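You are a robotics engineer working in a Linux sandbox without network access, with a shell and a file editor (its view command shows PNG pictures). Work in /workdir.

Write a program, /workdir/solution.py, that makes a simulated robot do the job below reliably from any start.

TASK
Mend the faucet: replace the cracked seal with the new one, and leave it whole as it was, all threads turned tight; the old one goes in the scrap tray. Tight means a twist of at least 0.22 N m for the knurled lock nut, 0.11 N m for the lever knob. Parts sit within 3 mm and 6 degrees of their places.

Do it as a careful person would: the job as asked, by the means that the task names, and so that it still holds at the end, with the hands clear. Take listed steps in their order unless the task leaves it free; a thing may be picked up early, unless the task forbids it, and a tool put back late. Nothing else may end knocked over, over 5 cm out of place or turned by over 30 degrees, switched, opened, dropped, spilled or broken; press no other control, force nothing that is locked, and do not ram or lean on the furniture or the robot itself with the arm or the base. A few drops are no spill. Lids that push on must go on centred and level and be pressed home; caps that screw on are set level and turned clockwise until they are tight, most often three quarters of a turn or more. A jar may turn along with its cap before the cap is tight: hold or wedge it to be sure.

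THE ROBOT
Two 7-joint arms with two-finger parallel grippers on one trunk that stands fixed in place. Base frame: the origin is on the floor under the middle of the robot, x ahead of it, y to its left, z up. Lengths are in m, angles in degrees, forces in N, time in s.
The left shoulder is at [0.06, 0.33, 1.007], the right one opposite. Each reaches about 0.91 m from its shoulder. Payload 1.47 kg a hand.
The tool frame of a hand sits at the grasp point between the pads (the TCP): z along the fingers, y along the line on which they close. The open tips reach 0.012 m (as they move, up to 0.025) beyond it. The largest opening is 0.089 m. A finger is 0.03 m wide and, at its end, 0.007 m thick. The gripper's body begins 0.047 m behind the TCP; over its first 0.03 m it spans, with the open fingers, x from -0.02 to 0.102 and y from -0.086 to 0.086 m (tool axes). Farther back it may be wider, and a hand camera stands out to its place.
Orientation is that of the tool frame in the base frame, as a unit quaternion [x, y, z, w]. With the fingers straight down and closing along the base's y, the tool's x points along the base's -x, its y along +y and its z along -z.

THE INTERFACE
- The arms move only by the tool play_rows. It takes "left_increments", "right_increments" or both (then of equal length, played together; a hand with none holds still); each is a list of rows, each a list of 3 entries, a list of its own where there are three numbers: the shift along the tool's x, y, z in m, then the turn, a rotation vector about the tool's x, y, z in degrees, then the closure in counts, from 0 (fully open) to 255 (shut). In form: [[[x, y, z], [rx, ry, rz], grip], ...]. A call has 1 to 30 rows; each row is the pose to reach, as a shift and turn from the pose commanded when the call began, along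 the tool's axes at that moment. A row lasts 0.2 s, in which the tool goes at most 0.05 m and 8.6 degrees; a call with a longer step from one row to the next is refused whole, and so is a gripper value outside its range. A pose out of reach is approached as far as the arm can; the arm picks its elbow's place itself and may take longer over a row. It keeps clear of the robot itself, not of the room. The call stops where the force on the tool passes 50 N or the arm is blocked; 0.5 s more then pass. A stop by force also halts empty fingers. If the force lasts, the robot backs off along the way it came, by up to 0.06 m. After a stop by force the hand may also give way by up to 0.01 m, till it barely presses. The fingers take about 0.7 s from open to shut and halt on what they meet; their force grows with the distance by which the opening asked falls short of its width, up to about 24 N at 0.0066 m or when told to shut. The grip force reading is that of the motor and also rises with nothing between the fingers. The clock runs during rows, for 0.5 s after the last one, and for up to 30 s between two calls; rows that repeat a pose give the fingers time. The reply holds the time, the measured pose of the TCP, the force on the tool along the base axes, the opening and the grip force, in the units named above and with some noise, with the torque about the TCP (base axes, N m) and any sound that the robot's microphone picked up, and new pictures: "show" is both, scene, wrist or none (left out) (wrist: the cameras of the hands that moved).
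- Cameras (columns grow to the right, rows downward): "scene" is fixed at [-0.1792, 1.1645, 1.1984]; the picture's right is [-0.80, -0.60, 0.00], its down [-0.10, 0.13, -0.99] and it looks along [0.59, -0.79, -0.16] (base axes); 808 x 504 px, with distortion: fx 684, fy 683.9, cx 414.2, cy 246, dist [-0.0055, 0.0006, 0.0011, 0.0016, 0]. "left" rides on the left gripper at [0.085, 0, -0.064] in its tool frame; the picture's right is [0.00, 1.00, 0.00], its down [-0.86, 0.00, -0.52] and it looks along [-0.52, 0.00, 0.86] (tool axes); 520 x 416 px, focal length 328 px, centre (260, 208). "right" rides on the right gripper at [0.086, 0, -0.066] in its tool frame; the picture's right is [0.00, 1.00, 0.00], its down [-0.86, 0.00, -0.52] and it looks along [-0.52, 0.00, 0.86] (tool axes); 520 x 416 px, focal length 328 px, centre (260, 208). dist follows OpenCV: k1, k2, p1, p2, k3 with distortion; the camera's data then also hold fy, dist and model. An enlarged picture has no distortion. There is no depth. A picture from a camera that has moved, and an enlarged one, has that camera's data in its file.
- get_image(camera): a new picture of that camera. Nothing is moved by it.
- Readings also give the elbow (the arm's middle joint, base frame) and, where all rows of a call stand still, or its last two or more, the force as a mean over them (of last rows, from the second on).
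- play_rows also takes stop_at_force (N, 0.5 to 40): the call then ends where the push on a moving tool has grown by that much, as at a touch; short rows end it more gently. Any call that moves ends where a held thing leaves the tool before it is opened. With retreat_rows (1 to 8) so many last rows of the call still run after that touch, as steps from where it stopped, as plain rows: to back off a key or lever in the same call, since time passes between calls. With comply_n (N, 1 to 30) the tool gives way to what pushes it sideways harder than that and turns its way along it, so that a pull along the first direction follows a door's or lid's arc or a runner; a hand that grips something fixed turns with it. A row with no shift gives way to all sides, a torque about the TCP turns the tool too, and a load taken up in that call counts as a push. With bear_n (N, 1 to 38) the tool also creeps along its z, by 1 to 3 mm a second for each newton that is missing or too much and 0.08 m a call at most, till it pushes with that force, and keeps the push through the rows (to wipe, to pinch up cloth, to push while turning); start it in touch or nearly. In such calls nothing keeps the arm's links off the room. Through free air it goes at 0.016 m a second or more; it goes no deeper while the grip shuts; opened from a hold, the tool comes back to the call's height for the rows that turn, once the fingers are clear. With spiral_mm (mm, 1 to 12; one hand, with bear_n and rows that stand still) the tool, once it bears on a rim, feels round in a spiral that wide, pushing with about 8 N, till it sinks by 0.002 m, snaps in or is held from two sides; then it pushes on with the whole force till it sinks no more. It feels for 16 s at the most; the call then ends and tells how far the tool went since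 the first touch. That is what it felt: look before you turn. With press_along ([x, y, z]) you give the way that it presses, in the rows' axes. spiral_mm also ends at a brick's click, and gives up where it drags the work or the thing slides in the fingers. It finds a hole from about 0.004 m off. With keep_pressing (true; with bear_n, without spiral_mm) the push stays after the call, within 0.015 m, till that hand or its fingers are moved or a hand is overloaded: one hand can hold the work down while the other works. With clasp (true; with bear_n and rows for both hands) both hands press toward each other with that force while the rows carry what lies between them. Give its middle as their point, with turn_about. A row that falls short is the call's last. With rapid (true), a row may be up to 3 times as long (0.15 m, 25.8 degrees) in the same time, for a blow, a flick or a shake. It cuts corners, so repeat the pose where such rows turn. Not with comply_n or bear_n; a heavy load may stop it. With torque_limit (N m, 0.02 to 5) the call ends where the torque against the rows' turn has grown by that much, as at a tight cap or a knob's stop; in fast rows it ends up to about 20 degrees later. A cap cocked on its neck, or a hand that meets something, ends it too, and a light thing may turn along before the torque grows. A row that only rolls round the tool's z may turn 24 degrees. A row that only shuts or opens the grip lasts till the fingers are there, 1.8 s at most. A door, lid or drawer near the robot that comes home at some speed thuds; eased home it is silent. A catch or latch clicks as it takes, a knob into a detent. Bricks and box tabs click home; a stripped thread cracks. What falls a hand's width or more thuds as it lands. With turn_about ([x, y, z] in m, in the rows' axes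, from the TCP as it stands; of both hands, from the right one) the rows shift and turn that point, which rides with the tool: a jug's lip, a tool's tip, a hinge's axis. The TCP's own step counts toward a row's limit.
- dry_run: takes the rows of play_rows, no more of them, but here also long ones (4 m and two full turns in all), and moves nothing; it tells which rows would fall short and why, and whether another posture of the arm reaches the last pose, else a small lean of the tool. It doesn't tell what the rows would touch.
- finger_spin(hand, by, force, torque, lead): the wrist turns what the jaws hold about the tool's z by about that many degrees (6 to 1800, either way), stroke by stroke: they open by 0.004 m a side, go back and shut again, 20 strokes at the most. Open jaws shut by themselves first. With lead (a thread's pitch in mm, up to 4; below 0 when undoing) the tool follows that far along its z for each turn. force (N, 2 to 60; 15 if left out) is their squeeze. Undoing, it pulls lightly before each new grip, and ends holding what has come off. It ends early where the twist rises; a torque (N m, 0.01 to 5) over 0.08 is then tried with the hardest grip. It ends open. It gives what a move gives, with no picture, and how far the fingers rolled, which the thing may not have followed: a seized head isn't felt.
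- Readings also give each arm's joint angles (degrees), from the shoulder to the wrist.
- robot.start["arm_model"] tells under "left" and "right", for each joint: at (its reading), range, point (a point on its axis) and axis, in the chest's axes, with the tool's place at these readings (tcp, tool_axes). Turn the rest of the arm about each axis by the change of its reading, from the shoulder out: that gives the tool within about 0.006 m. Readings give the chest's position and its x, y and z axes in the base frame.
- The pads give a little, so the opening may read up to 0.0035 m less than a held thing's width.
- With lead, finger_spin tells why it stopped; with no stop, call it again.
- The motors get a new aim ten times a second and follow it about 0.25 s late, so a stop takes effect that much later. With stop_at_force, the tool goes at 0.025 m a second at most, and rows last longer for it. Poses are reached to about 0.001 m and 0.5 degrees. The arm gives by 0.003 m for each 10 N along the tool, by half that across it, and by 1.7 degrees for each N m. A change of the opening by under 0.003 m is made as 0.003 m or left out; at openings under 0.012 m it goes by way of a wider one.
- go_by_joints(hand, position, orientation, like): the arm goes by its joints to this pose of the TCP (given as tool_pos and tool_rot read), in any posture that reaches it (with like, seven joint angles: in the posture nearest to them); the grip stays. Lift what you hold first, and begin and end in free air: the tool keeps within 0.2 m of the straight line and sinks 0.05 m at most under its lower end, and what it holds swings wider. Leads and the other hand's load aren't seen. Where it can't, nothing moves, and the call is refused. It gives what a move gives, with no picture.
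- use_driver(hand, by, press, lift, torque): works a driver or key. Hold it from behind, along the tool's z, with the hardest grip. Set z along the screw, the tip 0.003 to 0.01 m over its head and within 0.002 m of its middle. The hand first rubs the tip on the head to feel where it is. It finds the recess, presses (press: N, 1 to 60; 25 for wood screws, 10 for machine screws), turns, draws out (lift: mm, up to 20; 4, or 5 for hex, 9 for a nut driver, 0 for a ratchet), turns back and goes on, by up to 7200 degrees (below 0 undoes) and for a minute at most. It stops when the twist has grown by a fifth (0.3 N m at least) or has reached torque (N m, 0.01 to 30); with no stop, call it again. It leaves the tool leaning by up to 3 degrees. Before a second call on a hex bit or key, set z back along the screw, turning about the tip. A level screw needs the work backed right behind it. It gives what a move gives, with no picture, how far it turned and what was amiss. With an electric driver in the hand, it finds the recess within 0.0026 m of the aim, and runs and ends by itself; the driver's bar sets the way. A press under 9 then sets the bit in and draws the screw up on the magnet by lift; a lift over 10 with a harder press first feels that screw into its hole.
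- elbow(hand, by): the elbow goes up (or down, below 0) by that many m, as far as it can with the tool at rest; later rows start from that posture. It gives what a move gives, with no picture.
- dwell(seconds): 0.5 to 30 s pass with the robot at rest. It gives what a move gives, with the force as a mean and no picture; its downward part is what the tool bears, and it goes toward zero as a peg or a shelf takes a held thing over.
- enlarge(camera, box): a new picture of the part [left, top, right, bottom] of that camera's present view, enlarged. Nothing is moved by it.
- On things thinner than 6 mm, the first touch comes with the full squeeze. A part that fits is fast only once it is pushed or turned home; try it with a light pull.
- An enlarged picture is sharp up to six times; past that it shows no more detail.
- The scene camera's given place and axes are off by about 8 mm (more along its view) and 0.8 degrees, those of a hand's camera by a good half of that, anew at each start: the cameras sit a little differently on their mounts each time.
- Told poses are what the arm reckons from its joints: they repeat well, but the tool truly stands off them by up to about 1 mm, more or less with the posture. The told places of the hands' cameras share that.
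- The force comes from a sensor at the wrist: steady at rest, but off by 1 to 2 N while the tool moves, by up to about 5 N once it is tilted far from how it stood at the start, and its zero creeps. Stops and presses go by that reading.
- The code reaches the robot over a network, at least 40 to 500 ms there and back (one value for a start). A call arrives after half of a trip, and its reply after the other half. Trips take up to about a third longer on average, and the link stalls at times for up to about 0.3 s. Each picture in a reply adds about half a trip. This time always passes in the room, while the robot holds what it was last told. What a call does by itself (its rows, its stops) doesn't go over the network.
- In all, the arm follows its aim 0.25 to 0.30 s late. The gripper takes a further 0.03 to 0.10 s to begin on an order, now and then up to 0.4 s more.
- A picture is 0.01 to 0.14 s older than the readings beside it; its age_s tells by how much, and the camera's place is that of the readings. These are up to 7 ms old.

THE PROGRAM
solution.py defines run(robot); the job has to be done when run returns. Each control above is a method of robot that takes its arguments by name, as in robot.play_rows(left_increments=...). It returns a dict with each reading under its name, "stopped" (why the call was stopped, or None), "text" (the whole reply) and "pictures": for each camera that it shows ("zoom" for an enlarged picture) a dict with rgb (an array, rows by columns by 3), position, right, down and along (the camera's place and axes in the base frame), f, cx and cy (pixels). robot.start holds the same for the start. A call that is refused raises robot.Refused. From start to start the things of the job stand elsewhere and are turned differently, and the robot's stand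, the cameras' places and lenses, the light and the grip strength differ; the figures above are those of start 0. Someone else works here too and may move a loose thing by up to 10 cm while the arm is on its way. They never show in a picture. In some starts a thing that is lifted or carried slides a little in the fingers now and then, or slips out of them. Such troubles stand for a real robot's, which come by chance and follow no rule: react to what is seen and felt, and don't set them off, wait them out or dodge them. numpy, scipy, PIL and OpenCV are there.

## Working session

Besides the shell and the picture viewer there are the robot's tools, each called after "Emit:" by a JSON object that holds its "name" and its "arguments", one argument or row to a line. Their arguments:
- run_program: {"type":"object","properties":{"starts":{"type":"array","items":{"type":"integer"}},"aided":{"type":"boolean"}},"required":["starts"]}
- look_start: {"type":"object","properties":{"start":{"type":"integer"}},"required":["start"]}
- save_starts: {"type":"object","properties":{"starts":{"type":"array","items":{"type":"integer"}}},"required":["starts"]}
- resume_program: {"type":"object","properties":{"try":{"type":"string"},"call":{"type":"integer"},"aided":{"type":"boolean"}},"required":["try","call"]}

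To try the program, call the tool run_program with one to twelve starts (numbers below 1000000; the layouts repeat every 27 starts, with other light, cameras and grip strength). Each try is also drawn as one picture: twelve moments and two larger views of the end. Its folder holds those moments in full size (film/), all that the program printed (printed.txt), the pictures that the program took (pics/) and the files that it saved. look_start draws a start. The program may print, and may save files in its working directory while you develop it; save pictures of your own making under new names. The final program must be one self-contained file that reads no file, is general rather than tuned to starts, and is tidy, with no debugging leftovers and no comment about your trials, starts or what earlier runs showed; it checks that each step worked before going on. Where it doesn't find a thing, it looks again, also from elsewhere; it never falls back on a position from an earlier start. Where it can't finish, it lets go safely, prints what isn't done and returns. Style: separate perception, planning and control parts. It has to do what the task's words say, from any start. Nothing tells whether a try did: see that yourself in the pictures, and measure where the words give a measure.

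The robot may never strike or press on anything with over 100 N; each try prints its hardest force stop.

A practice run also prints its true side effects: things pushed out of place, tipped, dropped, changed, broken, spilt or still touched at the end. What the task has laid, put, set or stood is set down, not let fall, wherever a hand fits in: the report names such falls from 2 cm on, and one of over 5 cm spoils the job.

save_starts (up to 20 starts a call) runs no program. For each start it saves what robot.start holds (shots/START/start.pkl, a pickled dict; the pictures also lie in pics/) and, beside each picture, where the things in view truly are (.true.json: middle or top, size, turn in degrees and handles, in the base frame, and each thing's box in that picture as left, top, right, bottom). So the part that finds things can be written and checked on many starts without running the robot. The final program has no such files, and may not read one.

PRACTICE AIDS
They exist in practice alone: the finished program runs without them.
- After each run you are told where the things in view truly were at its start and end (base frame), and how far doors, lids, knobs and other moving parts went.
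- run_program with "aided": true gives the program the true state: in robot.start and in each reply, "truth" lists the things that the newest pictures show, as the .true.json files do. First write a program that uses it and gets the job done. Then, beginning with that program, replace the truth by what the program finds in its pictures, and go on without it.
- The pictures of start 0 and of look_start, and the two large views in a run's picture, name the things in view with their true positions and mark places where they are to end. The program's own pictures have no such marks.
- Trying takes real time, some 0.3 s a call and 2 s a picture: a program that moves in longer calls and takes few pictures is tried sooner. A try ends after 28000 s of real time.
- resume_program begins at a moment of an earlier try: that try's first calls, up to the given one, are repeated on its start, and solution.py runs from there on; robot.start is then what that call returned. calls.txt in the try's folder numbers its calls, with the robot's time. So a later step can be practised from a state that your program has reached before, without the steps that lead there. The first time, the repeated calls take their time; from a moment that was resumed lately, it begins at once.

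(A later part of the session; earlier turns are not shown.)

```bash
cd /workdir/dev; sed -n 1,520p src/f_job.py
```

```text
# =============================================================================
# Skills: surveying the bench, and handling the things on it
# =============================================================================

LEAST_SQUEEZE = 0.6  # jaws that rest with less hold nothing


def need(value, complaint):
    if value is None:
        raise Failure(complaint)
    return value


def room_for(part):
    """The radius of what an enlarged picture has to show around a lying part."""
    return 0.075 if part.handle else 0.05


class Survey:
    """Finds the faucet, calibrates the working hand's camera on it, and maps the bench."""

    def __init__(self, robot):
        self.robot = robot
        self.arms = [Arm(robot, side) for side in ("left", "right")]

    def slab(self):
        """Where the speckled slab is, from where it shows in several pictures."""
        sightings, first = [], [arm.pose for arm in self.arms]
        views = [arm.camera.view(self.robot.start["pictures"][arm.side], arm.width) for arm in self.arms]
        for shift in ((0.06, 0.1, 0), (0.1, -0.1, 0), (0.12, 0, -0.06), None):
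            sightings += [(view.pose.origin, view.ray(pixel)) for view in views
                          if (pixel := slab_pixel(view)) is not None]
            for i, one in enumerate(sightings):
                for other in sightings[:i]:
                    point, miss = meeting_point(*np.array([one, other]).transpose(1, 0, 2))
                    if one[1] @ other[1] < 0.985 and miss < 0.02 and 0.2 < (point - one[0]) @ one[1] < 1.2:
                        return point
            if shift is not None:
                for arm, pose in zip(self.arms, first):
                    arm.slide_to(pose.origin + shift)
                views = [arm.look() for arm in self.arms]
        raise Failure("the faucet is not to be seen")

    def run(self):
        """Returns the arm that is to do the work, the other one, and the bench."""
        slab = self.slab()
        arm, idle = sorted(self.arms, key=lambda one: span(one.chain.shoulder, slab))
        glimpse = idle.look()
        idle.swing_to(idle.chain.waiting_pose())
        outward = arm.chain.outward(slab)
        arm.swing_to(arm.camera.tool_for(slab, 0.45, outward, 31))
        overview = arm.look()
        slab = overview.on_level(need(slab_pixel(overview), "the faucet's slab is not to be seen from above"), slab[2])
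        dot = self.calibrate(arm, slab + UP * (DOT_LEVEL - SLAB_TOP), outward)
        foot = dot - UP * DOT_LEVEL
        idle.camera.wood = table_tint(glimpse, foot)
        return arm, idle, self.map(arm, Bench(foot, TableMap(foot)), outward)

    def calibrate(self, arm, dot, outward):
        """Looks at the knob's red dot from all sides and touches it. Returns where it is."""
        sightings = []
        for aside, tilt in (((0, 0.08, 0), 31), ((-0.02, -0.08, 0), 22), ((-0.06, 0, 0), 40), ((0.02, 0, 0), 31)):
            if len(sightings) < 2:
                arm.move(arm.camera.tool_for(dot + turn("z", outward) @ aside, 0.25, outward, tilt))
                view = arm.look_at(dot, 0.06)
                if (pixel := sight_dot(view, dot, 0.05)) is not None:
                    sightings.append((view, pixel))
        if len(sightings) < 2:
            raise Failure("the knob's red dot is not to be seen")
        dot, miss = meeting_point(np.array([view.pose.origin for view, _ in sightings]),
                                  np.array([view.ray(pixel) for view, pixel in sightings]))
        if miss > 0.004:
            raise Failure("the views of the knob do not agree")
        for angle, height in ((-130, 0.04), (-45, 0.015), (45, 0.04), (130, 0.015), (90, 0.04), (0, 0.02), (-90, 0.04)):
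            if len(sightings) < 6:
                arm.move(tool_pose(dot + UP * max(height, 0.04), outward + angle))
                arm.move(tool_pose(dot + UP * height, outward + angle))
                view = arm.look_at(dot, 0.025)
                if (pixel := sight_dot(view, dot, 0.018)) is not None:
                    sightings.append((view, pixel))
                arm.rise_to(dot[2] + 0.04)
        if len(sightings) < 5:
            raise Failure("the knob's red dot is not to be seen from near")
        dot, _ = calibrate(arm.camera, sightings, dot)
        arm.move(tool_pose(dot + UP * 0.04, outward))
        arm.jaws(0)
        if not arm.feel_along(-UP * 0.028, 2, 0.001):
            raise Failure("the knob is not felt where it is seen")
        top = arm.pose.origin[2] - tip_reach(0)
        arm.rise_to(top + 0.042)
        arm.jaws(FULL_OPENING)
        dot, misfit = calibrate(arm.camera, sightings, dot, top + 0.0003)
        if misfit > 2:
            raise Failure("the hand's camera cannot be calibrated")
        return dot

    def map(self, arm, bench, outward):
        foot = bench.foot
        arm.move(arm.camera.tool_for(foot, 0.46, outward, 31))
        view = arm.look()
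        view.wood = arm.camera.wood = table_tint(view, foot)
        faucet = fit_yaw(view, FAUCET, Pose(foot), 180)
        spout = fit_yaw(view, TUBE, bench.on_post(SPOUT.seat), 180)
        lever = fit_yaw(view, HANDLE, bench.on_post(LEVER.seat, faucet.pose.yaw), 8)
        trace('yaws', faucet.pose.yaw, faucet.score, spout.pose.yaw, spout.score, lever.pose.yaw, lever.score, view.wood)
        if min(faucet.score, spout.score, lever.score) < 0.15:
            raise Failure("it cannot be made out how the faucet is turned")
        bench.yaw, bench.spout_yaw, bench.lever_yaw = faucet.pose.yaw, spout.pose.yaw, lever.pose.yaw
        bench.peg = faucet.pose.to_world(PEG_FROM_FAUCET)
        bench.places = {part: bench.seat(part) for part in (KNOB, LEVER, DOME, NUT, GLIDE, SPOUT)}
        planner, views = Planner(arm.chain, arm.camera, bench), [view]
        for angle in (-110, 120):
            pose = planner.viewpoint(foot + 0.15 * heading(outward + angle), 0.46)
            if pose is not None:
                arm.move(pose)
                views.append(arm.look())
        for view in views:
            bench.table.add(view)
            bench.tray = bench.tray or find_tray(view, foot[2])
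        seal = best_of(fit_lying(view, NEW_SEAL, Pose(view.on_level(view.centre, foot[2])), 0.24, bench.table.surrounds)
                       for view in views)
        trace('new seal', seal.pose, seal.score)
        if seal.score > 0.25:
            bench.places[NEW_SEAL] = seal.pose
        return bench


class Hand:
    """Finds, takes, carries and sets down things on the bench with one arm."""

    def __init__(self, arm, bench):
        self.arm, self.bench = arm, bench
        self.planner = Planner(arm.chain, arm.camera, bench)
        self.hold = None
        self.left_at = Pose(bench.foot)  # where the last part has left the jaws
        self.blocked = []  # the grasps that have failed since the last good one
        self.other, self.waiting = None, False

    def go(self, goal):
        """Goes to the goal, once the other hand has made way."""
        if not self.other.waiting:
            self.other.travel(self.other.arm.chain.waiting_pose())
        self.waiting, self.other.waiting = False, True
        self.travel(goal)

    def travel(self, goal):
        """Goes to the goal over the things on the bench."""
        opening = self.hold.width if self.hold else max(self.arm.width, 0.03)
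        route = self.planner.route(self.arm.aim, goal, opening, self.hold)
        for pose in need(route, "there is no free way for the hand"):
            self.arm.lift_elbow()
            self.arm.move(pose, step=0.03 if self.hold else 0.045)
        trace('at', self.arm.pose.origin, tool_angles(self.arm.pose.axes).round(1), self.arm.joints)

    # ---- searching

    def _sweep(self, near, distance):
        """Points of the table with pictures of them: first where a thing was, then all around the faucet."""
        foot = self.bench.foot
        ring = [foot + 0.2 * heading(self.arm.chain.outward(foot) + angle) for angle in (-110, 180, 110, -55, 55, 0)]
        for point in [at_height(near, foot[2]), *sorted(ring, key=lambda spot: span(spot, near))]:
            if pose := self.planner.viewpoint(point, distance):
                self.go(pose)
                yield point, self.arm.look()

    def _pick_out(self, part, view, point):
        """Looks for the part in the picture, upright or fallen. Notes its place and returns it as it lies, or None."""
        bench = self.bench
        taken = [pose.origin for pose in bench.places.values()] + [bench.foot]

        def possible(spot):
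            on_slab = np.all(np.abs(upright(bench.foot, bench.yaw).to_local(spot)[:2]) < (0.075, 0.055))
            return on_slab == (spot[2] > bench.foot[2] + SLAB_TOP / 2) and span(spot, bench.foot) < 0.38 \
                and all(span(spot, other) > 0.025 for other in taken)

        def candidates():
            for guess, reach in [(Pose(point), 0.16)] * 2 + [(bench.on_post(SLAB_TOP), 0.07)]:
                if rough := find_lying(view, part, guess, reach, possible, least=0.18):
                    yield rough
            yield from map(Pose, bench.table.changes(view, lambda points: bench.covers(points, view.pose.origin)))

        arm, far, room = self.arm, self.arm.aim, room_for(part) + 0.01
        for rough in candidates():
            form, fit = recognise(arm.look_at(rough.origin, room), part, rough, 0.018, possible)
            if fit.score > 0.24 and (near := self.planner.viewpoint(fit.pose.origin, 0.19, slanted=True)):
                self.go(near)
                form, fit = recognise(arm.look_at(fit.pose.origin, room), part, fit.pose, 0.008, possible)
                if fit.score > 0.3:
                    bench.places[form] = fit.pose
                    return form
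                self.go(far)
            taken.append(rough.origin)
        return None

    def find(self, part, near):
        """Searches the bench for a part, and rights it if it has fallen over. Notes and returns its place, or None."""
        places = self.bench.places
        for _ in range(8):
            for form in (part, *FALLEN.get(part, ())):
                places.pop(form, None)
            self.arm.jaws(FULL_OPENING)
            sightings = (self._pick_out(part, view, point) for point, view in self._sweep(near, 0.33))
            form = next(filter(None, sightings), None)
            if form in (part, None):
                return places.get(part)
            near = places[form].origin
            if self.take(form):
                if self.is_plain():
                    self.tip_over()
                self.set_down()
                near = self.left_at.origin
                places.pop(form, None)
        raise Failure(f"the {part.name} cannot be set upright")

    def find_tray(self):
        bench = self.bench
        for _, view in self._sweep(bench.tray.origin if bench.tray else bench.foot, 0.36):
            if tray := find_tray(view, bench.foot[2]):
                bench.tray = tray
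                return tray
        raise Failure("the scrap tray is not to be found")

    # ---- holding

    def measure(self, reach=0.004, swing=5, shape=None, cost=0.04):
        """How the held part sits in the jaws now."""
        part, pose = self.hold.part, self.hold.pose
        middle = (self.arm.pose * pose).to_world([0, 0, part.shape.height * 0.6])
        view = self.arm.look_at(middle, max(part.shape.radius, 0.02) + reach + 0.006)
        shape = shape or (seal_shape(self.arm.width) if part.rubber else part.shape)
        pivot = np.zeros(3) if part is SPOUT else None
        fit = fit_held(view, shape, pose, reach, swing, cost, pivot, [(POST, Pose(self.bench.foot))])
        trace('held', part.name, fit.pose.origin, 'change', (pose.inverse() * fit.pose).origin * 1000, Rotation.from_matrix((pose.inverse() * fit.pose).axes).as_rotvec(degrees=True).round(1), fit.score, 'world', self.arm.pose * fit.pose)
        return fit

    def close_on(self, part, pose):
        """Shuts the jaws on the part at that pose. Returns whether they hold it."""
        arm = self.arm
        soft = part.rubber and not self.bench.is_at_post(pose.origin)
        arm.jaws(SOFT_GRIP if soft else 0)
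        trace('grip', part.name, arm.width, arm.squeeze, arm.force)
        if not (arm.squeeze > LEAST_SQUEEZE if soft else -0.004 < arm.width - part.width < 0.0035):
            return False
        if not part.sides:
            pose = upright(pose.origin, tool_angles(arm.pose.axes)[0])
        self.hold, arm.lost_at = Hold(part, arm.pose.inverse() * pose, arm.width), None
        self.bench.places.pop(part, None)
        return True

    def release(self, opening=None):
        """Opens the jaws, and notes where the part has left them."""
        self.left_at = ((self.has_dropped() and self.arm.lost_at) or self.arm.pose) * self.hold.pose
        self.arm.jaws(opening or self.hold.part.width + 0.012)
        self.hold = None

    def has_dropped(self):
        return self.arm.width < self.hold.width - 0.008 or self.arm.squeeze < LEAST_SQUEEZE

    def is_plain(self):
        """Whether the part is held from straight above, and from its plain side."""
        return np.abs(tool_angles(self.hold.pose.axes.T)).max() < 4

    def is_steady(self):
        """Whether the held part still sits as it did when it was taken."""
        if self.has_dropped():
            return False
        before, now = self.hold.seen, self.measure()
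        change = before.pose.inverse() * now.pose
        loose = 3 if self.hold.part.rubber else 1
        return now.score > max(0.15, 0.5 * before.score) and np.linalg.norm(change.origin) < 0.0016 * loose \
            and change.lean < 3.5 * loose

    # ---- taking and setting down

    def opening_for(self, part):
        return part.width + 0.013 + 2 * self.arm.camera.error

    def _draw_out(self, part):
        """Draws a hemmed-in part into the open, by its hole or its top. Returns whether there is a way to do so."""
        arm, places = self.arm, self.bench.places
        if (plan := self.planner.drag(part, self.opening_for(part))) is None:
            return False
        touch, shift = plan
        arm.jaws(0)
        self.go(touch.shifted(UP * 0.07))
        arm.move(touch.shifted(UP * (part.shape.height + 0.012)))
        if arm.feel(touch, 3):
            arm.feel_along(-UP * 0.0015, 8)
        trace('poke', (arm.pose.origin - touch.origin) * 1000, tool_angles(touch.axes), shift, arm.stop_reason[:20], arm.force)
        arm.feel_along(shift, 7, 0.003)
        trace('drawn', (arm.pose.origin - touch.origin) * 1000, arm.stop_reason[:20], arm.force)
        places[part] = places[part].shifted((arm.pose.origin - touch.origin) * [1, 1, 0])
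        arm.rise_to(touch.origin[2] + 0.07)
        return True

    def _hover(self, part):
        """Goes over the lying part, following it if it has been moved. Returns the tool pose in which to grip it."""
        arm, places, opening = self.arm, self.bench.places, self.opening_for(part)
        near = self.left_at.origin
        for _ in range(8):
            pose = places.get(part) or need(self.find(part, near), f"the {part.name} is not to be found")
            grasp = self.planner.grasp(part, pose, opening, self.blocked)
            if grasp is None:
                near = pose.origin if self._draw_out(part) else self.other.pass_over(part)
                continue
            arm.jaws(opening + 0.01)
            self.go(grasp.shifted(UP * 0.06))
            seen = find_lying(arm.look_at(pose.origin + UP * 0.005, room_for(part)), part, pose, 0.018)
            if seen is None:
                near = places.pop(part).origin
                continue
            places[part], turned = seen, wrap(seen.yaw - pose.yaw) * bool(part.sides)
            if span(seen.origin, pose.origin) < 0.006 and abs(turned) < 6:
                yaw, tilt, _ = tool_angles(grasp.axes)
                return grip_pose(part, seen.origin, yaw + turned, tilt)
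        raise Failure(f"the {part.name} does not stay where it is seen")

    def take(self, part):
        """Takes a lying part and lifts it a little. Returns whether the jaws have got it."""
        arm, opening = self.arm, self.opening_for(part)
        grasp = self._hover(part)
        arm.jaws(opening)
        arm.move(grasp.shifted(UP * (part.shape.height + 0.003)))
        open_tips, down = tip_reach(opening), -grasp.axes[2, 2]
        touching = grasp.origin[2] - part.grab - (tip_reach(part.width) - open_tips) * down
        touched = arm.feel(Pose(at_height(grasp.origin, touching - 0.004), grasp.axes), 2.5)
        error = arm.pose.origin[2] - touching if touched else 0.0
        trace('table touch', error * 1000, touched)
        if error < 0.003:
            growth = (tip_reach(SOFT_GRIP if part.rubber else part.width) - open_tips) * down
            arm.move(Pose(at_height(grasp.origin, touching + error + growth + part.grab), grasp.axes))
            if self.close_on(part, self.bench.places[part].shifted(UP * error)):
                self.hold.pose.origin[1] = 0.0
                self.hold.seen, self.blocked = self.measure(), []
                arm.rise_to(arm.aim.origin[2] + 0.05)
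                return True
        self.blocked.append(grasp)
        arm.jaws(opening)
        arm.rise_to(grasp.origin[2] + 0.06)
        return False

    def _over_free_place(self, taker):
        """Carries the held part over a bare place of the table. Returns the tool pose that sets it there."""
        bench, hold, tried = self.bench, self.hold, []
        while len(tried) < 6 and (place := self.planner.parking(hold, taker.arm.chain, tried)):
            tried.append(place.origin)
            self.go(hold.tool_at(place).shifted(UP * 0.075))
            view = self.arm.look()
            bench.table.revise(view, place.origin, 0.045, [(LOAD, (view.tool * hold.pose).shifted(-UP * 0.006))])
            trace('park', hold.part.name, place, bench.table.room_at(place.origin))
            free = bench.table.room_at(place.origin) > hold.part.shape.radius + 0.006
            if free or hold.part.handle or self.has_dropped():
                return hold.tool_at(place)
        raise Failure(f"there is no free place for the {hold.part.name}")

    def set_down(self, taker=None):
        """Sets the held part on the bare table, for this hand or the `taker`. Returns whether it is then seen there."""
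        arm, bench, part = self.arm, self.bench, self.hold.part
        goal = None if self.has_dropped() else self._over_free_place(taker or self)
        if not self.has_dropped():
            arm.move(goal.shifted(UP * 0.032))
        if self.has_dropped():
            self.release()
            trace('dropped', part.name, self.left_at)
            return False
        arm.feel(goal.shifted(-UP * 0.03), 2.5, 0.003)
        trace('down', (arm.pose.origin - goal.origin) * 1000)
        self.release(part.width + 0.016)
        arm.rise_to(bench.foot[2] + 0.085)
        guess = upright(at_height(self.left_at.origin, bench.foot[2]), self.left_at.yaw)
        if pose := find_lying(arm.look_at(guess.origin, room_for(part) + 0.01), part, guess, 0.028):
            bench.places[part] = pose
        return pose is not None

    def pass_over(self, part):
        """Brings a lying part to where the other hand can get at it. Returns where to look for it."""
        pose = self.bench.places[part]
        need(self.planner.grasp(part, pose, self.opening_for(part)), f"the {part.name} cannot be got at")
        if not self.take(part):
            return pose.origin
        self.set_down(self.other)
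        return self.left_at.origin

    def lay_in_tray(self):
        """Lays the held seal in the scrap tray. Returns whether it has stayed in the jaws until then."""
        arm, bench, unmoved = self.arm, self.bench, False
        for _ in range(5):
            if self.has_dropped():
                break
            if (goal := self.planner.over_tray(self.hold)) is None:
                raise OutOfReach("the scrap tray is out of reach")
            self.go(goal.shifted(UP * 0.13))
            if unmoved or shows_tray(arm.look(), bench.tray):
                arm.move(goal.shifted(UP * 0.04))
                arm.feel(goal.shifted(-UP * 0.012), 2, 0.003)
                trace('in tray', (arm.pose.origin - goal.origin) * 1000, arm.width, arm.joints)
                break
            before = bench.tray
            unmoved = span(self.find_tray().origin, before.origin) < 0.005 + arm.camera.error
        else:
            raise Failure("the scrap tray does not stay where it is seen")
        laid = not self.has_dropped()
        self.release(0.056)
        arm.rise_to(arm.aim.origin[2] + 0.08)
        return laid

    def tip_over(self):
        """Turns the held, fallen part toward upright, so that it settles on its next face when it is set down."""
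        arm, hold, part = self.arm, self.hold, self.hold.part
        if part.hook:
            begin, end = need(self.planner.peg_sweep(hold), f"there is no room to turn the {part.name} over")
            self.go(begin.shifted(UP * 0.06))
            arm.feel(begin, 5, 0.004)
            arm.feel(end, 30, 0.003)
            trace('swept', (arm.pose.origin - end.origin) * 1000, arm.width, arm.stop_reason[:30], arm.joints)
            arm.rise_to(arm.aim.origin[2] + 0.06)
        axes, middle = tool_axes(0, TIPPING_TILT), hold.pose.to_world([0, 0, part.shape.height / 2])
        hold.pose = Pose(middle - axes[2] * (part.shape.radius + 0.004), axes.T @ turn("z", 180 * (part.handle < 0)))

    def fetch(self, part, over_post):
        """Brings a lying part, held upright and steady, to the pose `over_post`. False: it has fallen at the post."""
        for _ in range(8):
            if not self.take(part):
                continue
            if self.is_plain() and self.is_steady():
                self.go(self.hold.tool_at(over_post))
                if self.is_steady():
                    return True
            if not self.set_down() and self.bench.is_at_post(self.left_at.origin):
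                return False
        raise Failure(f"the {part.name} cannot be brought to the faucet")

    def let_go(self):
        """Lowers what the jaws hold until something bears it, opens them and goes up."""
        arm = self.arm
        if self.hold and not self.has_dropped():
            arm.feel(Pose(at_height(arm.aim.origin, self.bench.foot[2]), arm.aim.axes), 3, 0.005)
        arm.jaws(min(arm.width + 0.016, FULL_OPENING))
        arm.feel_along(UP * max(0.02, self.bench.foot[2] + 0.3 - arm.aim.origin[2]), 10, 0.005)


# =============================================================================
# The job
# =============================================================================

TURNS = 6  # of both threads
DRAG = 1.1  # how far the lock nut takes the spout along as it gets tight


def search_pattern(step, rings=2):
    """Level offsets: none, then rings of growing size."""
    return [np.zeros(3)] + [ring * step * heading(angle) for ring in range(1, rings + 1)
                            for angle in (0, 180, 90, 270, 45, 225, 135, 315)[:4 * ring]]


class Repair:
    """The steps of the repair."""

    def __init__(self, arm, idle_arm, bench):
        self.arm, self.bench = arm, bench
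        self.hand, helper = Hand(arm, bench), Hand(idle_arm, bench)
        self.hand.other, helper.other, helper.waiting = helper, self.hand, True
        self.planner = self.hand.planner
        self.outward = arm.chain.outward(bench.foot)
        self.clear = bench.foot[2] + POST_TOP + 0.012

    def steps(self):
        """The name, the method and the arguments of each step."""
        steps = [(f"take off the {part.name}", self.lay_aside, part, self.bench.foot)
                 for part in (KNOB, LEVER, DOME, NUT, GLIDE)]
        steps += [("set the spout and its top seal on the peg", self.park_spout),
                  ("put the cracked seal in the scrap tray", self.scrap_old_seal),
                  ("fit the new seal", self.fit_new_seal),
                  ("put back the spout and its top seal", self.return_spout),
                  ("put back the glide ring", self.put_back, GLIDE),
                  ("put back the knurled lock nut", self.lock_spout)]
        steps += [(f"put back the {part.name}", self.put_back, part) for part in (DOME, LEVER, KNOB)]
        return steps + [("take the hand clear", self.stand_back)]

    # ---- looking at the faucet

    def sight_post(self):
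        """Where the bare post stands for the hand in its present posture."""
        foot = self.bench.foot
        fit = fit_shape(self.arm.look_at(foot + UP * 0.17, 0.035), POST, Pose(foot), level_slides(0.003))
        trace('post', (fit.pose.origin - foot) * 1000, fit.score)
        return fit.pose.origin if fit.score > 0.15 else foot

    def over_post(self, yaw=None):
        """Takes the empty hand up over the post."""
        self.arm.rise_to(self.clear + 0.035)
        self.hand.go(tool_pose(at_height(self.bench.foot, self.clear + 0.04), self.outward if yaw is None else yaw))

    def height_on_post(self, part, yaw):
        """How far over its seat the part is seen from over the post, or None."""
        self.over_post(yaw)
        seat = self.bench.seat(part)
        view = self.arm.look_at(seat.origin + UP * (part.shape.height + 0.006), 0.04)
        bodies = [(POST, Pose(self.bench.foot))] * (part is not KNOB)
        fit = fit_shape(view, part.shape, seat.shifted(UP * 0.009), [slide(UP * 0.012), *level_slides(0.001)], bodies,
                        costs=[0, 0.03, 0.03], accept=lambda pose: has_colour(view, part, pose, bodies))
        trace('on post', part.name, (fit.pose.origin - seat.origin) * 1000, fit.score, getattr(view, 'colour', None))
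        return fit.pose.origin[2] - seat.origin[2] if fit.score > 0.25 else None

    def stands_proud(self, part, yaw):
        """Whether the part is seen to sit too high on the post, from this side or else from another."""
        for side in (yaw, self.outward + 50, self.outward - 50):
            if (height := self.height_on_post(part, side)) is not None:
                return height > 0.003
        return False

    def stand_back(self):
        self.hand.go(self.arm.camera.tool_for(self.bench.foot, 0.42, self.outward, 31))

    # ---- taking apart

    def lever_side(self):
        """The hand's yaw for the lever: along its handle, whichever way the wrist does better."""
        yaw = self.bench.lever_yaw
        return yaw if abs(wrap(yaw - self.outward)) < 135 else yaw + 180
```

```bash
cd /workdir/dev; sed -n 520,1040p src/f_job.py
```

```text
        return yaw if abs(wrap(yaw - self.outward)) < 135 else yaw + 180

    def comes_free(self):
        """Whether a light pull lifts the held part."""
        before = self.arm.pose.origin[2]
        stopped = self.arm.feel_along(UP * 0.005, 6, 0.001)
        trace('pull', stopped, (self.arm.pose.origin[2] - before) * 1000, self.arm.force)
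        return self.hand.has_dropped() or (not stopped and self.arm.pose.origin[2] > before + 0.002)

    def unscrew(self, part):
        """Undoes the part stroke by stroke until a light pull lifts it. Returns whether the jaws got hold of it."""
        arm, seat = self.arm, self.bench.seat(part)
        for stroke in range(26):
            pose = seat.shifted(UP * min(stroke, 14) * part.pitch / 2)
            if stroke:
                arm.roll(180, step=20, free=True)
                arm.move(grip_pose(part, pose.origin, self.outward - 90))
            if not self.hand.close_on(part, pose):
                return False
            arm.roll(-180, part.pitch / 2)
            if self.comes_free():
                trace('free after', stroke + 1)
                return True
            self.hand.release(part.width + 0.013)
        raise Failure(f"the {part.name} does not come off its thread")

    def lift_off(self, part):
        """Lifts the part off the post, if it is there. Returns whether the jaws got hold of it."""
        arm, hand, seat = self.arm, self.hand, self.bench.seat(part)
        yaw = self.lever_side() if part is LEVER else self.outward - 90 * bool(part.pitch)
        arm.jaws(part.width + 0.024)
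        self.over_post(yaw)
        arm.feel(grip_pose(part, seat.origin, yaw), 8, 0.005)
        for _ in range(3):
            if not (self.unscrew(part) if part.pitch else hand.close_on(part, seat)):
                arm.jaws(part.width + 0.024)
                self.over_post(yaw)
                return False
            rise = self.clear - (arm.aim * hand.hold.pose).origin[2]
            if not arm.feel_along(UP * rise, 10, 0.005) or hand.has_dropped():
                return True
            hand.release()
            arm.feel(grip_pose(part, seat.origin, yaw), 8, 0.005)
        raise Failure(f"the {part.name} does not come off")

    def lay_aside(self, part, near):
        """Brings the part to a bare place of the table: from the post, or from where it has fallen near that point."""
        hand, bench = self.hand, self.bench
        for _ in range(6):
            held = bench.is_at_post(near) and self.lift_off(part)
            if not held and (pose := hand.find(part, near)):
                if pose.origin[2] < bench.foot[2] + 0.01 and not bench.is_in_tray(pose.origin):
                    return
                held = hand.take(part)
            if held and hand.set_down():
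                return
            if not held and part not in bench.places and bench.is_at_post(near):
                break
            near = hand.left_at.origin if held else bench.foot
        raise Failure(f"the {part.name} has been lost")

    # ---- the spout

    def grip_spout(self, guess):
        """Takes the spout by its tube where it stands on the post or the peg."""
        arm, hand = self.arm, self.hand
        bodies = [(POST, Pose(self.bench.foot))]
        for _ in range(3):
            arm.jaws(0.045)
            hand.go((guess * SPOUT_HELD.inverse()).shifted(UP * 0.07))
            fit = fit_yaw(arm.look(), TUBE, guess, 25, bodies)
            trace('spout', fit.pose, fit.score)
            if fit.score < 0.2:
                raise Failure("the spout is not to be seen where it was left")
            guess = fit.pose
            grasp = guess * SPOUT_HELD.inverse()
            arm.move(grasp.shifted(UP * 0.04))
            if not arm.feel(grasp, 5, 0.004) and hand.close_on(SPOUT, guess):
                hand.hold.pose = SPOUT_HELD
                return
        raise Failure("the spout cannot be gripped")

    def remeasure_spout(self):
        """Updates how the spout sits in the jaws, where it swings at the lightest knock. Returns its pose."""
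        hand = self.hand
        if hand.has_dropped():
            raise Slipped("the spout has slipped out of the fingers")
        last = self.arm.pose * hand.hold.pose
        shape, cost = (FREE_SPOUT, 0.02) if last.origin[2] > self.top_over(last) + 0.008 else (SPOUT.shape, 0.06)
        fit = hand.measure(0.006, 7, shape, cost)
        if fit.score < 0.42:
            fit = best_of((fit, hand.measure(0.03, 15, shape, 0.06)))
        if fit.score < 0.2:
            raise Failure("it cannot be made out how the spout sits in the fingers")
        hand.hold.pose = fit.pose
        return self.arm.pose * fit.pose

    def top_over(self, seat):
        """The height at which the post or the peg ends."""
        return self.bench.foot[2] + (POST_TOP if self.bench.is_at_post(seat.origin) else PEG_TOP)

    def lift_spout(self, seat):
        """Draws the held spout off the post or the peg."""
        arm, hand, top = self.arm, self.hand, self.top_over(seat)
        for _ in range(5):
            pose = self.remeasure_spout()
            if pose.origin[2] > top + 0.008:
                return
            level = upright(pose.origin, pose.yaw)
            if pose.lean > 2.5:
                arm.feel(hand.hold.tool_at(level), 6, 0.002)
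            arm.feel_along(UP * (top + 0.016 - pose.origin[2]), 12, 0.004)
        raise Failure("the spout does not come off")

    def enter_spout(self, seat):
        """Carries the held spout over the post or the peg, and lowers it until its bore is on the close fit there."""
        arm, hand = self.arm, self.hand
        entry = self.bench.foot[2] + (SHOULDER - 0.001 if self.bench.is_at_post(seat.origin) else PEG_TOP - 0.002)
        leaning = seat.nudged(swivel(0.5 * np.cross(heading(seat.yaw), UP)))

        def tool_for(z, offset):
            return hand.hold.tool_at(Pose(at_height(seat.origin + turn("z", seat.yaw) @ offset, z), leaning.axes))

        hand.go(hand.hold.tool_at(Pose(at_height(seat.origin, self.top_over(seat) + 0.02), seat.axes)))
        for offset in search_pattern(0.0007) * 2:
            z = self.remeasure_spout().origin[2]
            if z > entry + 0.008:
                arm.move(tool_for(z + 0.002, offset))
                arm.feel(tool_for(entry + 0.004, offset), 3, 0.004)
                if self.remeasure_spout().origin[2] > entry + 0.008:
                    continue
            arm.move(tool_for(entry + 0.003, offset))
            arm.feel(tool_for(entry - 0.012, offset), 3.5, 0.001)
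            z = (arm.pose * hand.hold.pose).origin[2]
            trace('enter spout', z - entry, offset * 1000, arm.force)
            if z < entry - 0.006 or hand.has_dropped():
                return
            arm.rise_to(arm.aim.origin[2] + entry + 0.004 - z)
        raise Failure("the spout does not go on")

    def seat_spout(self, seat):
        """Pushes the entered spout down; where it sticks, eases the side load and lifts its tube a little."""
        arm, hand = self.arm, self.hand
        arm.rest()
        free = arm.force
        for _ in range(6):
            hub = arm.aim * hand.hold.pose
            arm.feel_along(UP * (seat.origin[2] - 0.002 - hub.origin[2]), 7, 0.0025)
            hub = arm.pose * hand.hold.pose
            trace('seat spout', hub.origin[2] - seat.origin[2], arm.force - free)
            if hub.origin[2] < seat.origin[2] + 0.002 or hand.has_dropped():
                return
            ease = 0.00025 * (arm.force - free) * [1, 1, 0] + UP * 0.001
            tube_up = swivel(0.7 * np.cross(heading(seat.yaw), UP), hub.to_world([0, 0, 0.02]) - arm.aim.origin)
            arm.play([arm.aim.nudged(tube_up).shifted(ease)] * 2)

    def spout_height(self, seat):
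        """How far over its seat the spout with its top seal is seen from over its tube, or None."""
        above = seat * SPOUT_HELD.inverse()
        self.hand.go(Pose(at_height(above.origin, max(above.origin[2] + 0.07, self.arm.aim.origin[2])), above.axes))
        view = self.arm.look_at(seat.origin + UP * 0.075, 0.06)
        bodies = [(POST, Pose(self.bench.foot))]
        fit = fit_shape(view, SPOUT.shape, seat.shifted(UP * 0.034), [slide(UP * 0.038), *level_slides(0.001)], bodies,
                        accept=lambda pose: has_colour(view, SPOUT, pose, bodies))
        trace('spout height', (fit.pose.origin - seat.origin) * 1000, fit.score)
        return fit.pose.origin[2] - seat.origin[2] if fit.score > 0.2 else None

    def settle_top_seal(self):
        """Where the top seal has caught on the post's shoulder, centres it from two sides so that it slides down."""
        arm, bench = self.arm, self.bench
        for side in (45, -45, 45, -45):
            yaw = self.outward + wrap(bench.spout_yaw + side - self.outward, 180)
            height = self.height_on_post(TOP_SEAL, yaw)
            if height is not None and height < 0.004:
                return
            arm.jaws(0.066)
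            arm.feel(grip_pose(GLIDE, bench.seat(GLIDE).origin, yaw), 4, 0.005)
            arm.jaws(0)
            arm.jaws(0.066)
        self.over_post()

    def move_spout(self, source, target):
        """Moves the spout from one seat to the other; it is taken again where it slides back or sticks."""
        arm, hand, bench = self.arm, self.hand, self.bench
        seat, height = source, 0.0
        for _ in range(7):
            self.grip_spout(seat.shifted(UP * height))
            with suppress(Slipped):
                if seat is source:
                    self.lift_spout(source)
                    self.enter_spout(target)
                self.seat_spout(target)
            hand.release(0.045)
            seat = bench.places[SPOUT] = min(source, target, key=lambda one: span(one.origin, hand.left_at.origin))
            arm.rise_to(arm.aim.origin[2] + 0.05)
            height = self.spout_height(seat)
            if (height is None or height > 0.004) and bench.is_at_post(seat.origin):
                self.settle_top_seal()
                height = self.spout_height(seat)
            if need(height, "the spout with its top seal is not to be seen") < 0.004 and seat is target:
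                return
        raise Failure("the spout does not go down to its seat")

    def park_spout(self):
        arm, bench = self.arm, self.bench
        seat = need(self.planner.peg_pose(), "the spout cannot be set on its peg")
        for rise in (0.07, 0.12, 0.17):
            self.hand.go((seat * SPOUT_HELD.inverse()).shifted(UP * rise))
            fit = fit_shape(arm.look_at(bench.peg + UP * 0.05, 0.055), PEG, upright(bench.peg, bench.yaw),
                            level_slides(0.02), contrast=0.06)
            trace('peg', fit.pose, fit.score)
            if fit.score > 0.2:
                bench.peg = fit.pose.origin
                self.move_spout(bench.seat(SPOUT), upright(bench.peg + UP * PEG_FOOT, seat.yaw))
                return
        raise Failure("the peg is not to be seen")

    def return_spout(self):
        seat = self.bench.on_post(SPOUT.seat, self.bench.spout_yaw + DRAG)
        self.hand.go((seat * SPOUT_HELD.inverse()).shifted(UP * 0.095))
        self.move_spout(self.bench.places[SPOUT], upright(self.sight_post() + UP * SPOUT.seat, seat.yaw))
        self.settle_top_seal()

    def spout_error(self):
        """By how much the spout is turned from how it was found."""
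        bench = self.bench
        self.stand_back()
        fit = fit_yaw(self.arm.look(), TUBE, bench.seat(SPOUT), 40)
        trace('spout yaw', fit.pose.yaw, fit.score)
        if fit.score < 0.2:
            raise Failure("the spout is not to be seen")
        return wrap(fit.pose.yaw - bench.spout_yaw)

    def swivel_spout(self, wanted):
        """Swivels the loose spout until it is turned by `wanted` from how it was found."""
        arm, bench = self.arm, self.bench
        held = tool_pose(tube_point(0.11), 180, 22).inverse()
        for _ in range(3):
            error = self.spout_error()
            if abs(error - wanted) < 0.7:
                return
            angles = np.linspace(error, wanted + 0.3 * np.sign(wanted - error), 3 + int(abs(error - wanted)))
            grasps = [bench.on_post(SPOUT.seat, bench.spout_yaw + angle) * held.inverse() for angle in angles]
            arm.jaws(0.045)
            self.hand.go(grasps[0].shifted(UP * 0.04))
            if not arm.feel(grasps[0], 5, 0.004):
                arm.jaws(0)
                arm.play(grasps[1:], stop_at_force=8)
            arm.jaws(0.045)
            arm.rise_to(arm.aim.origin[2] + 0.07)

    # ---- the seals

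    def steep_approach(self, yaw):
        """Brings the steeply tilted, open hand over the post. Returns where the post stands for it."""
        above = grip_pose(OLD_SEAL, self.bench.foot + UP * 0.2, yaw, STEEP).shifted(UP * 0.03)
        self.hand.go(tool_pose(above.origin, yaw, 30))
        self.arm.move(above)
        self.arm.move(above.shifted(-UP * 0.07))
        return self.sight_post()

    def cock_on_shoulder(self, push):
        """Lets the held ring, which is around the thread, hang aslant on the post's shoulder."""
        arm = self.arm
        arm.feel_along(push * 0.007, 2.5, 0.001)
        trace('side', arm.pose.origin, arm.stop_reason[:20])
        arm.feel_along(-UP * 0.012, 2, 0.001)
        trace('shoulder', arm.pose.origin, arm.stop_reason[:20])
        self.hand.release(0.062)

    def lift_old_seal(self, yaw):
        """Lifts the cracked seal off the post, with a new grip on the way. Returns whether the jaws got hold of it."""
        arm, hand, forward = self.arm, self.hand, heading(yaw)
        arm.jaws(0.062)
        foot = self.steep_approach(yaw)
        seat = Pose(foot + UP * OLD_SEAL.seat)
        grasp = grip_pose(OLD_SEAL, seat.origin, yaw, STEEP, lift=-0.002)
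        arm.move(grasp.shifted(UP * 0.02))
        arm.feel(grasp, 4, 0.002)
        trace('at old seal', (arm.pose.origin - grasp.origin) * 1000, arm.joints)
        if hand.close_on(OLD_SEAL, seat):
            arm.feel_along(UP * 0.081, 10, 0.005)
            self.cock_on_shoulder(-forward)
        else:
            arm.jaws(0.062)
        cocked, axes = foot - 0.0015 * forward + UP * (SHOULDER - 0.003), tool_axes(yaw, 42)
        arm.feel(Pose(cocked - axes @ [0.003, 0, 0.003], axes), 8, 0.004)
        if not hand.close_on(OLD_SEAL, Pose(cocked)):
            arm.jaws(0.062)
            self.leave_post(yaw)
            return False
        arm.feel_along(0.002 * forward + UP * 0.012, 10, 0.002)
        arm.move(arm.aim.shifted(UP * 0.1), step=0.015)
        trace('old seal up', arm.width)
        hand.hold = Hold(OLD_SEAL, Pose([-0.005, 0, 0.017], tool_axes(0, 25).T), max(arm.width, 0.02))
        return True

    def scrap_old_seal(self):
        """Brings the cracked seal to the tray: by way of the table and the other hand, if the tray is too far off."""
        bench, scrapper = self.bench, self.hand
        yaw = need(self.planner.steep_yaw(), "the hand cannot get at the cracked seal")
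        self.hand.find_tray()
        for _ in range(7):
            hand = scrapper if OLD_SEAL in bench.places else self.hand
            held = hand.take(OLD_SEAL) if OLD_SEAL in bench.places else self.lift_old_seal(yaw)
            try:
                laid = held and hand.lay_in_tray()
            except OutOfReach:
                laid, scrapper = False, hand.other
                if hand.set_down(scrapper):
                    continue
            floor = bench.tray.shifted(UP * TRAY_FLOOR)
            if laid and find_lying(hand.arm.look_at(floor.origin, 0.07), OLD_SEAL, floor, 0.028):
                return
            pose = hand.find(OLD_SEAL, hand.left_at.origin if held else bench.foot)
            if bench.is_in_tray(pose.origin) if pose else laid:
                return
        raise Failure("the cracked seal cannot be brought to the scrap tray")

    def leave_post(self, yaw):
        """Takes the steeply tilted hand up and away from the post."""
        self.arm.rise_to(self.clear + 0.03)
        self.arm.move(tool_pose(self.arm.aim.origin + UP * 0.01, yaw, 30))

    def hang_new_seal(self, yaw):
        """Fetches the new seal and hangs it on the post's shoulder, where it can be gripped from the side."""
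        if self.hand.fetch(NEW_SEAL, upright(at_height(self.bench.foot, self.clear + 0.004), yaw)):
            self.arm.feel(self.hand.hold.tool_at(self.bench.on_post(SHOULDER + 0.004, yaw)), 3, 0.004)
            trace('new seal at thread', self.arm.pose.origin, self.arm.width, self.arm.stop_reason[:20])
            self.cock_on_shoulder(heading(yaw))
        else:
            self.steep_approach(yaw)

    def lower_new_seal(self, foot, yaw):
        """Takes the seal where it hangs, if it does, and carries it down the post."""
        arm, hand = self.arm, self.hand
        seat = Pose(foot + UP * NEW_SEAL.seat)
        seated = grip_pose(NEW_SEAL, seat.origin, yaw, STEEP, lift=-0.001)
        entry = seated.shifted(UP * (SHOULDER + 0.004 - NEW_SEAL.seat))
        middle, axes = seated.to_local(seat.origin + UP * 0.0045), tool_axes(yaw, 48)
        arm.feel(Pose(foot + 0.0015 * heading(yaw) + UP * (SHOULDER - 0.003) - axes @ middle, axes), 8, 0.004)
        if not hand.close_on(NEW_SEAL, seat):
            arm.jaws(0.062)
            arm.move(entry.shifted(UP * 0.012))
            return
        arm.feel_along(UP * 0.006, 5, 0.002)
        arm.feel(entry, 6, 0.002)
        arm.rest()
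        free = arm.force
        for offset in search_pattern(0.0008, 1):
            arm.feel(entry.shifted(offset), 4, 0.001)
            arm.feel(entry.shifted(offset - UP * 0.016), 9, 0.001)
            trace('new seal in', offset * 1000, (arm.pose.origin - entry.origin) * 1000, arm.force - free)
            if arm.pose.origin[2] < entry.origin[2] - 0.012:
                break
            arm.rise_to(entry.origin[2])
        for _ in range(5):
            arm.play([arm.aim.shifted(0.0003 * (arm.force - free) * [1, 1, 0])] * 2)
            arm.feel_along(UP * (seated.origin[2] - arm.aim.origin[2]), 7, 0.003)
            trace('new seal down', (arm.pose.origin - seated.origin) * 1000, arm.force - free)
            if arm.pose.origin[2] < seated.origin[2] + 0.005:
                break
        hand.release(0.062)
        arm.rise_to(arm.aim.origin[2] + 0.017)

    def press_seal_home(self, foot, yaw):
        """Presses on the seal from above with half open jaws. Returns how far over its seat it is felt."""
        arm = self.arm
        on_top = grip_pose(NEW_SEAL, foot + UP * NEW_SEAL.seat, yaw, STEEP, lift=NEW_SEAL.shape.height)
        arm.move(Pose(at_height(on_top.origin, arm.aim.origin[2]), on_top.axes))
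        arm.jaws(0.044)
        arm.feel(on_top.shifted(-UP * 0.012), 10, 0.003)
        height = arm.pose.origin[2] - on_top.origin[2]
        trace('pressed', height * 1000, arm.force, arm.stop_reason[:20])
        arm.rise_to(arm.pose.origin[2] + 0.006)
        arm.jaws(0.062)
        return height

    def fit_new_seal(self):
        yaw = need(self.planner.steep_yaw(), "the hand cannot get at the seal's seat")
        self.arm.jaws(0.062)
        foot, height = self.steep_approach(yaw), -np.inf
        for _ in range(5):
            if height < 0:
                self.leave_post(yaw)
                self.hang_new_seal(yaw)
            self.lower_new_seal(foot, yaw)
            height = self.press_seal_home(foot, yaw)
            if abs(height) < 0.004:
                self.leave_post(yaw)
                return
        raise Failure("the new seal does not go down to its seat")

    # ---- building up

    def lower_onto_post(self, part, yaw, rest):
        """Lowers the held part until it is `rest` over its seat, feeling round where it catches."""
        arm, hand = self.arm, self.hand
        seat = self.bench.seat(part).origin
        for offset in search_pattern(0.0007):
            goal = hand.hold.tool_at(upright(seat + offset, yaw))
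            arm.move(Pose(at_height(goal.origin, arm.aim.origin[2]), goal.axes))
            arm.feel(goal.shifted(-UP * 0.003), 4, 0.0025)
            if rest + 0.002 < arm.pose.origin[2] - goal.origin[2] < part.catch - 0.002:
                arm.feel_along(-UP * (arm.pose.origin[2] - goal.origin[2] + 0.002), 10, 0.002)
            height = arm.pose.origin[2] - goal.origin[2]
            trace('lowered', part.name, offset * 1000, height * 1000, arm.force)
            if hand.has_dropped():
                return False
            if height < rest + 0.002:
                return True
            arm.rise_to(arm.aim.origin[2] + 0.003)
        return False

    def start_thread(self, part):
        """Turns the held part half a turn under a light push. Returns whether its thread has then taken."""
        self.arm.roll(170, -part.pitch / 2 - 0.001)
        trace('started', self.arm.force, self.arm.torque)
        return not self.comes_free()

    def bears_twist(self, part):
        """Whether the part holds out against well over its twist; the pads may first slide to its flats."""
        arm, hand, seat = self.arm, self.hand, self.bench.seat(part)
        arm.move(grip_pose(part, seat.origin, self.outward + 30))
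        arm.rest()
        zero, twists = arm.torque[2], [0.0]
        if not hand.close_on(part, seat):
            arm.jaws(part.width + 0.013)
            return False
        while len(twists) < 55 and twists[-1] < 1.4 * part.twist:
            arm.roll(0.6)
            moving = arm.torque[2]
            arm.rest()
            twists.append(min(moving, arm.torque[2]) - zero)
        trace('twists', np.round(twists, 2))
        hand.release()
        return twists[-1] >= 1.4 * part.twist

    def screw_down(self, part, height):
        """Screws on the part, which is `height` over its seat. Returns whether it gets tight."""
        arm, seat, tight = self.arm, self.bench.seat(part), False
        for _ in range(8):
            arm.jaws(part.width + 0.013)
            arm.roll(wrap(tool_angles(arm.aim.axes)[0] - self.outward) - 30, step=20, free=True)
            arm.move(grip_pose(part, seat.origin + UP * height, self.outward + 30))
            if tight and self.bears_twist(part):
                return True
            rolled = arm.spin(720, part.pitch, 1.4 * part.twist)
            height, tight = max(0.0, height - rolled / 360 * part.pitch), bool(arm.stop_reason)
            trace('spin', rolled, height * 1000, arm.pose.origin, arm.joints[6], arm.stop_reason)
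            if "on nothing" in arm.stop_reason:
                break
        return False

    def fasten(self, part, yaw, height):
        """Screws down the part if it has a thread. Returns whether it is then in place."""
        if part.pitch and not self.screw_down(part, height):
            return False
        self.bench.places[part] = self.bench.seat(part)
        return not self.stands_proud(part, yaw if part is LEVER else self.outward)

    def put_back(self, part):
        arm, hand, bench = self.arm, self.hand, self.bench
        yaw = bench.lever_yaw if part is LEVER else self.outward + 30 * bool(part.pitch)
        for _ in range(5):
            near = bench.foot
            if hand.fetch(part, upright(at_height(bench.foot, self.clear), yaw)):
                if self.lower_onto_post(part, yaw, TURNS * part.pitch) and (not part.pitch or self.start_thread(part)):
                    hand.release()
                    if self.fasten(part, yaw, (TURNS - 0.5) * part.pitch):
                        return
                else:
                    arm.rise_to(self.clear + 0.03)
                    hand.set_down()
                    near = hand.left_at.origin
            self.lay_aside(part, near)
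        raise Failure(f"the {part.name} does not go on")

    def reach_for_nut(self, yaw):
        self.arm.jaws(NUT.width + 0.013)
        self.over_post(yaw)
        self.arm.feel(grip_pose(NUT, self.bench.seat(NUT).origin, yaw), 8, 0.004)

    def lock_spout(self):
        """Puts back the lock nut so that it locks the spout turned as it was found."""
        self.swivel_spout(DRAG)
        self.put_back(NUT)
        for _ in range(2):
            if abs(self.spout_error()) < 1.6:
                return
            self.reach_for_nut(self.outward - 90)
            if not self.hand.close_on(NUT, self.bench.seat(NUT)):
                raise Failure("the lock nut cannot be gripped")
            self.arm.roll(-180, NUT.pitch / 2)
            self.hand.release()
            self.over_post()
            self.swivel_spout(DRAG / 2)
            self.reach_for_nut(self.outward)
            if not self.fasten(NUT, self.outward, NUT.pitch / 2):
                raise Failure("the lock nut does not get tight")


def run(robot):
    repair, steps = None, [("all of the repair",)]
    try:
        repair = Repair(*Survey(robot).run())
        steps = repair.steps()
        while steps:
            _, step, *arguments = steps[0]
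            trace('=====', steps[0][0])
            step(*arguments)
            steps.pop(0)
        print("The faucet is mended.")
    except (Failure, robot.Refused) as trouble:
        print(f"Stopped: {trouble}. Not done: " + "; ".join(step[0] for step in steps) + ".")
        for hand in (repair.hand, repair.hand.other) if repair else ():
            with suppress(Failure, robot.Refused):
                hand.let_go()
```

```bash
cd /workdir/dev; cat t_calls.py; ls /workdir; ls /workdir/runs 2>/dev/null | tail -5; python3 t_calls.py 058_start69 392 420 right
```

```text
import pickle,sys,glob,numpy as np
from main import *
S=pickle.load(open(glob.glob(f'/workdir/runs/{sys.argv[1]}')[0]+'/log.pkl','rb'))
side=sys.argv[4] if len(sys.argv)>4 else 'left'
for n in range(int(sys.argv[2]),int(sys.argv[3])):
    if n>=len(S['log']): break
    l=S['log'][n]; r=l[2]
    if side+'_tool_pos' not in r: print(n,l[0]); continue
    rows=l[1].get(side+'_increments')
    print(n,l[0][:9],rows and len(rows),l[1].get('stop_at_force',''),r['t'],r[side+'_tool_pos'],tool_angles(Rotation.from_quat(r[side+'_tool_rot']).as_matrix()).round().tolist(),'F',r[side+'_force'],'w',r[side+'_gripper_width'],r[side+'_finger_force'],np.round(r[side+'_joint angles']).astype(int).tolist(),(r['stopped'] or '')[15:60])
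dev
pics
runs
shots
solution.py
start0
057_start69
057_start70
058_start44
058_start69
058_start70
392 play_rows 3  782.3 [0.6608, -0.0863, 0.7772] [22.0, 0.0, 0.0] F [-0.5, 0.1, 0.2] w 0.0801 0.0 [6, 50, 22, 79, -20, 55, 12] 
393 play_rows 13 2.5 785.6 [0.6612, -0.0868, 0.7566] [22.0, 0.0, 0.0] F [0.0, 0.6, 0.9] w 0.0801 0.3 [6, 52, 23, 79, -22, 53, 12] 13 (right hand): the force on the tool change
394 play_rows 3  787.1 [0.6607, -0.0861, 0.7657] [22.0, -0.0, 0.0] F [-0.1, 0.5, 0.5] w 0.0801 0.1 [6, 51, 23, 78, -22, 55, 12] 
395 play_rows 3  788.5 [0.6609, -0.0862, 0.7667] [22.0, -0.0, 0.0] F [-0.3, 0.7, 0.2] w 0.0801 0.2 [6, 51, 23, 78, -22, 55, 12] 
396 play_rows 2  790.0 [0.6613, -0.0867, 0.7677] [22.0, -0.0, 0.0] F [0.1, 1.1, 1.8] w 0.0392 2.8 [6, 51, 23, 78, -22, 55, 12] 
397 enlarge
398 play_rows 3  792.2 [0.6611, -0.0868, 0.8171] [22.0, -0.0, 0.0] F [-0.5, 0.2, 0.4] w 0.0392 1.7 [5, 47, 24, 77, -20, 60, 11] 
399 play_rows 3  793.6 [0.6611, -0.0865, 0.8168] [22.0, -0.0, 0.0] F [-0.4, 0.2, 0.3] w 0.0392 2.4 [5, 47, 24, 77, -20, 60, 11] 
400 play_rows 7  796.1 [0.6047, -0.1086, 0.9061] [22.0, -0.0, 0.0] F [-0.5, 0.4, 0.3] w 0.0392 2.4 [0, 28, 28, 92, -14, 63, 10] 
401 play_rows 3  797.5 [0.6053, -0.1095, 0.9057] [22.0, -0.0, 0.0] F [-0.3, 0.9, 0.1] w 0.0392 2.5 [0, 28, 28, 92, -14, 63, 9] 
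402 play_rows 9  800.1 [0.7569, -0.1474, 0.9065] [20.0, 15.0, 0.0] F [-0.4, 0.8, 0.3] w 0.0392 2.2 [0, 45, 23, 70, -18, 54, 3] 
403 play_rows 3  801.6 [0.7563, -0.1464, 0.9065] [20.0, 15.0, -0.0] F [-0.2, 0.6, 0.2] w 0.0392 2.5 [0, 45, 23, 70, -18, 53, 4] 
404 play_rows 5  803.8 [0.8088, -0.1327, 0.9062] [20.0, 15.0, 0.0] F [-0.2, 0.3, 0.2] w 0.0392 2.6 [12, 73, 21, 16, -19, 76, -3] 
405 play_rows 3  805.0 [0.8091, -0.1331, 0.9057] [20.0, 15.0, -0.0] F [-0.3, 0.4, 0.5] w 0.0392 2.2 [10, 69, 20, 25, -18, 73, -2] 
406 play_rows 3  806.4 [0.8096, -0.1318, 0.906] [20.0, 15.0, -0.0] F [-0.4, 0.7, 0.6] w 0.0392 2.2 [11, 71, 20, 21, -18, 74, -2] 
407 play_rows 3  807.6 [0.8105, -0.1331, 0.9053] [20.0, 15.0, -0.0] F [-0.2, 0.6, 0.5] w 0.0392 2.7 [11, 69, 16, 25, -15, 72, -2] 
408 play_rows 3  808.8 [0.8103, -0.1331, 0.9057] [20.0, 15.0, -0.0] F [-0.6, 0.5, 0.6] w 0.0392 2.2 [11, 70, 17, 22, -15, 73, -2] 
409 play_rows 3  810.0 [0.8102, -0.1331, 0.9057] [20.0, 15.0, -0.0] F [-0.6, 0.6, 0.4] w 0.0392 1.8 [11, 70, 17, 22, -15, 73, -2] 
410 play_rows 3  811.2 [0.81, -0.1335, 0.9049] [20.0, 15.0, -0.0] F [-0.2, 0.6, 0.2] w 0.0392 2.1 [11, 67, 12, 29, -10, 70, -3] 
411 play_rows 3  812.4 [0.8099, -0.1326, 0.9061] [20.0, 15.0, -0.0] F [-0.3, 0.4, 0.0] w 0.0392 2.5 [12, 69, 10, 24, -8, 72, -4] 
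412 play_rows None  814.0 [0.8099, -0.1328, 0.9057] [20.0, 15.0, -0.0] F [-0.4, 0.6, 0.0] w 0.0392 2.3 [12, 69, 10, 24, -8, 72, -4] 
413 play_rows None 10 815.8 [0.8099, -0.1328, 0.9057] [20.0, 15.0, -0.0] F [-0.3, 0.5, 0.2] w 0.0392 1.6 [12, 69, 10, 24, -8, 72, -4] 
414 play_rows 30 3 822.4 [0.8103, -0.1325, 0.772] [20.0, 15.0, -0.0] F [-0.2, 0.4, 0.9] w 0.0392 2.2 [10, 71, 11, 43, -11, 52, -2] 26 (right hand): the force on the tool change
415 play_rows 2  823.9 [0.8103, -0.1325, 0.772] [20.0, 15.0, -0.0] F [-0.3, 0.6, 0.3] w 0.0561 0.0 [10, 71, 11, 43, -11, 52, -2] 
416 play_rows 30 10 830.6 [0.8081, -0.1325, 0.9159] [20.0, 15.0, -0.0] F [-0.3, 0.4, 0.0] w 0.0561 0.0 [13, 72, 9, 18, -8, 76, -4] 
```

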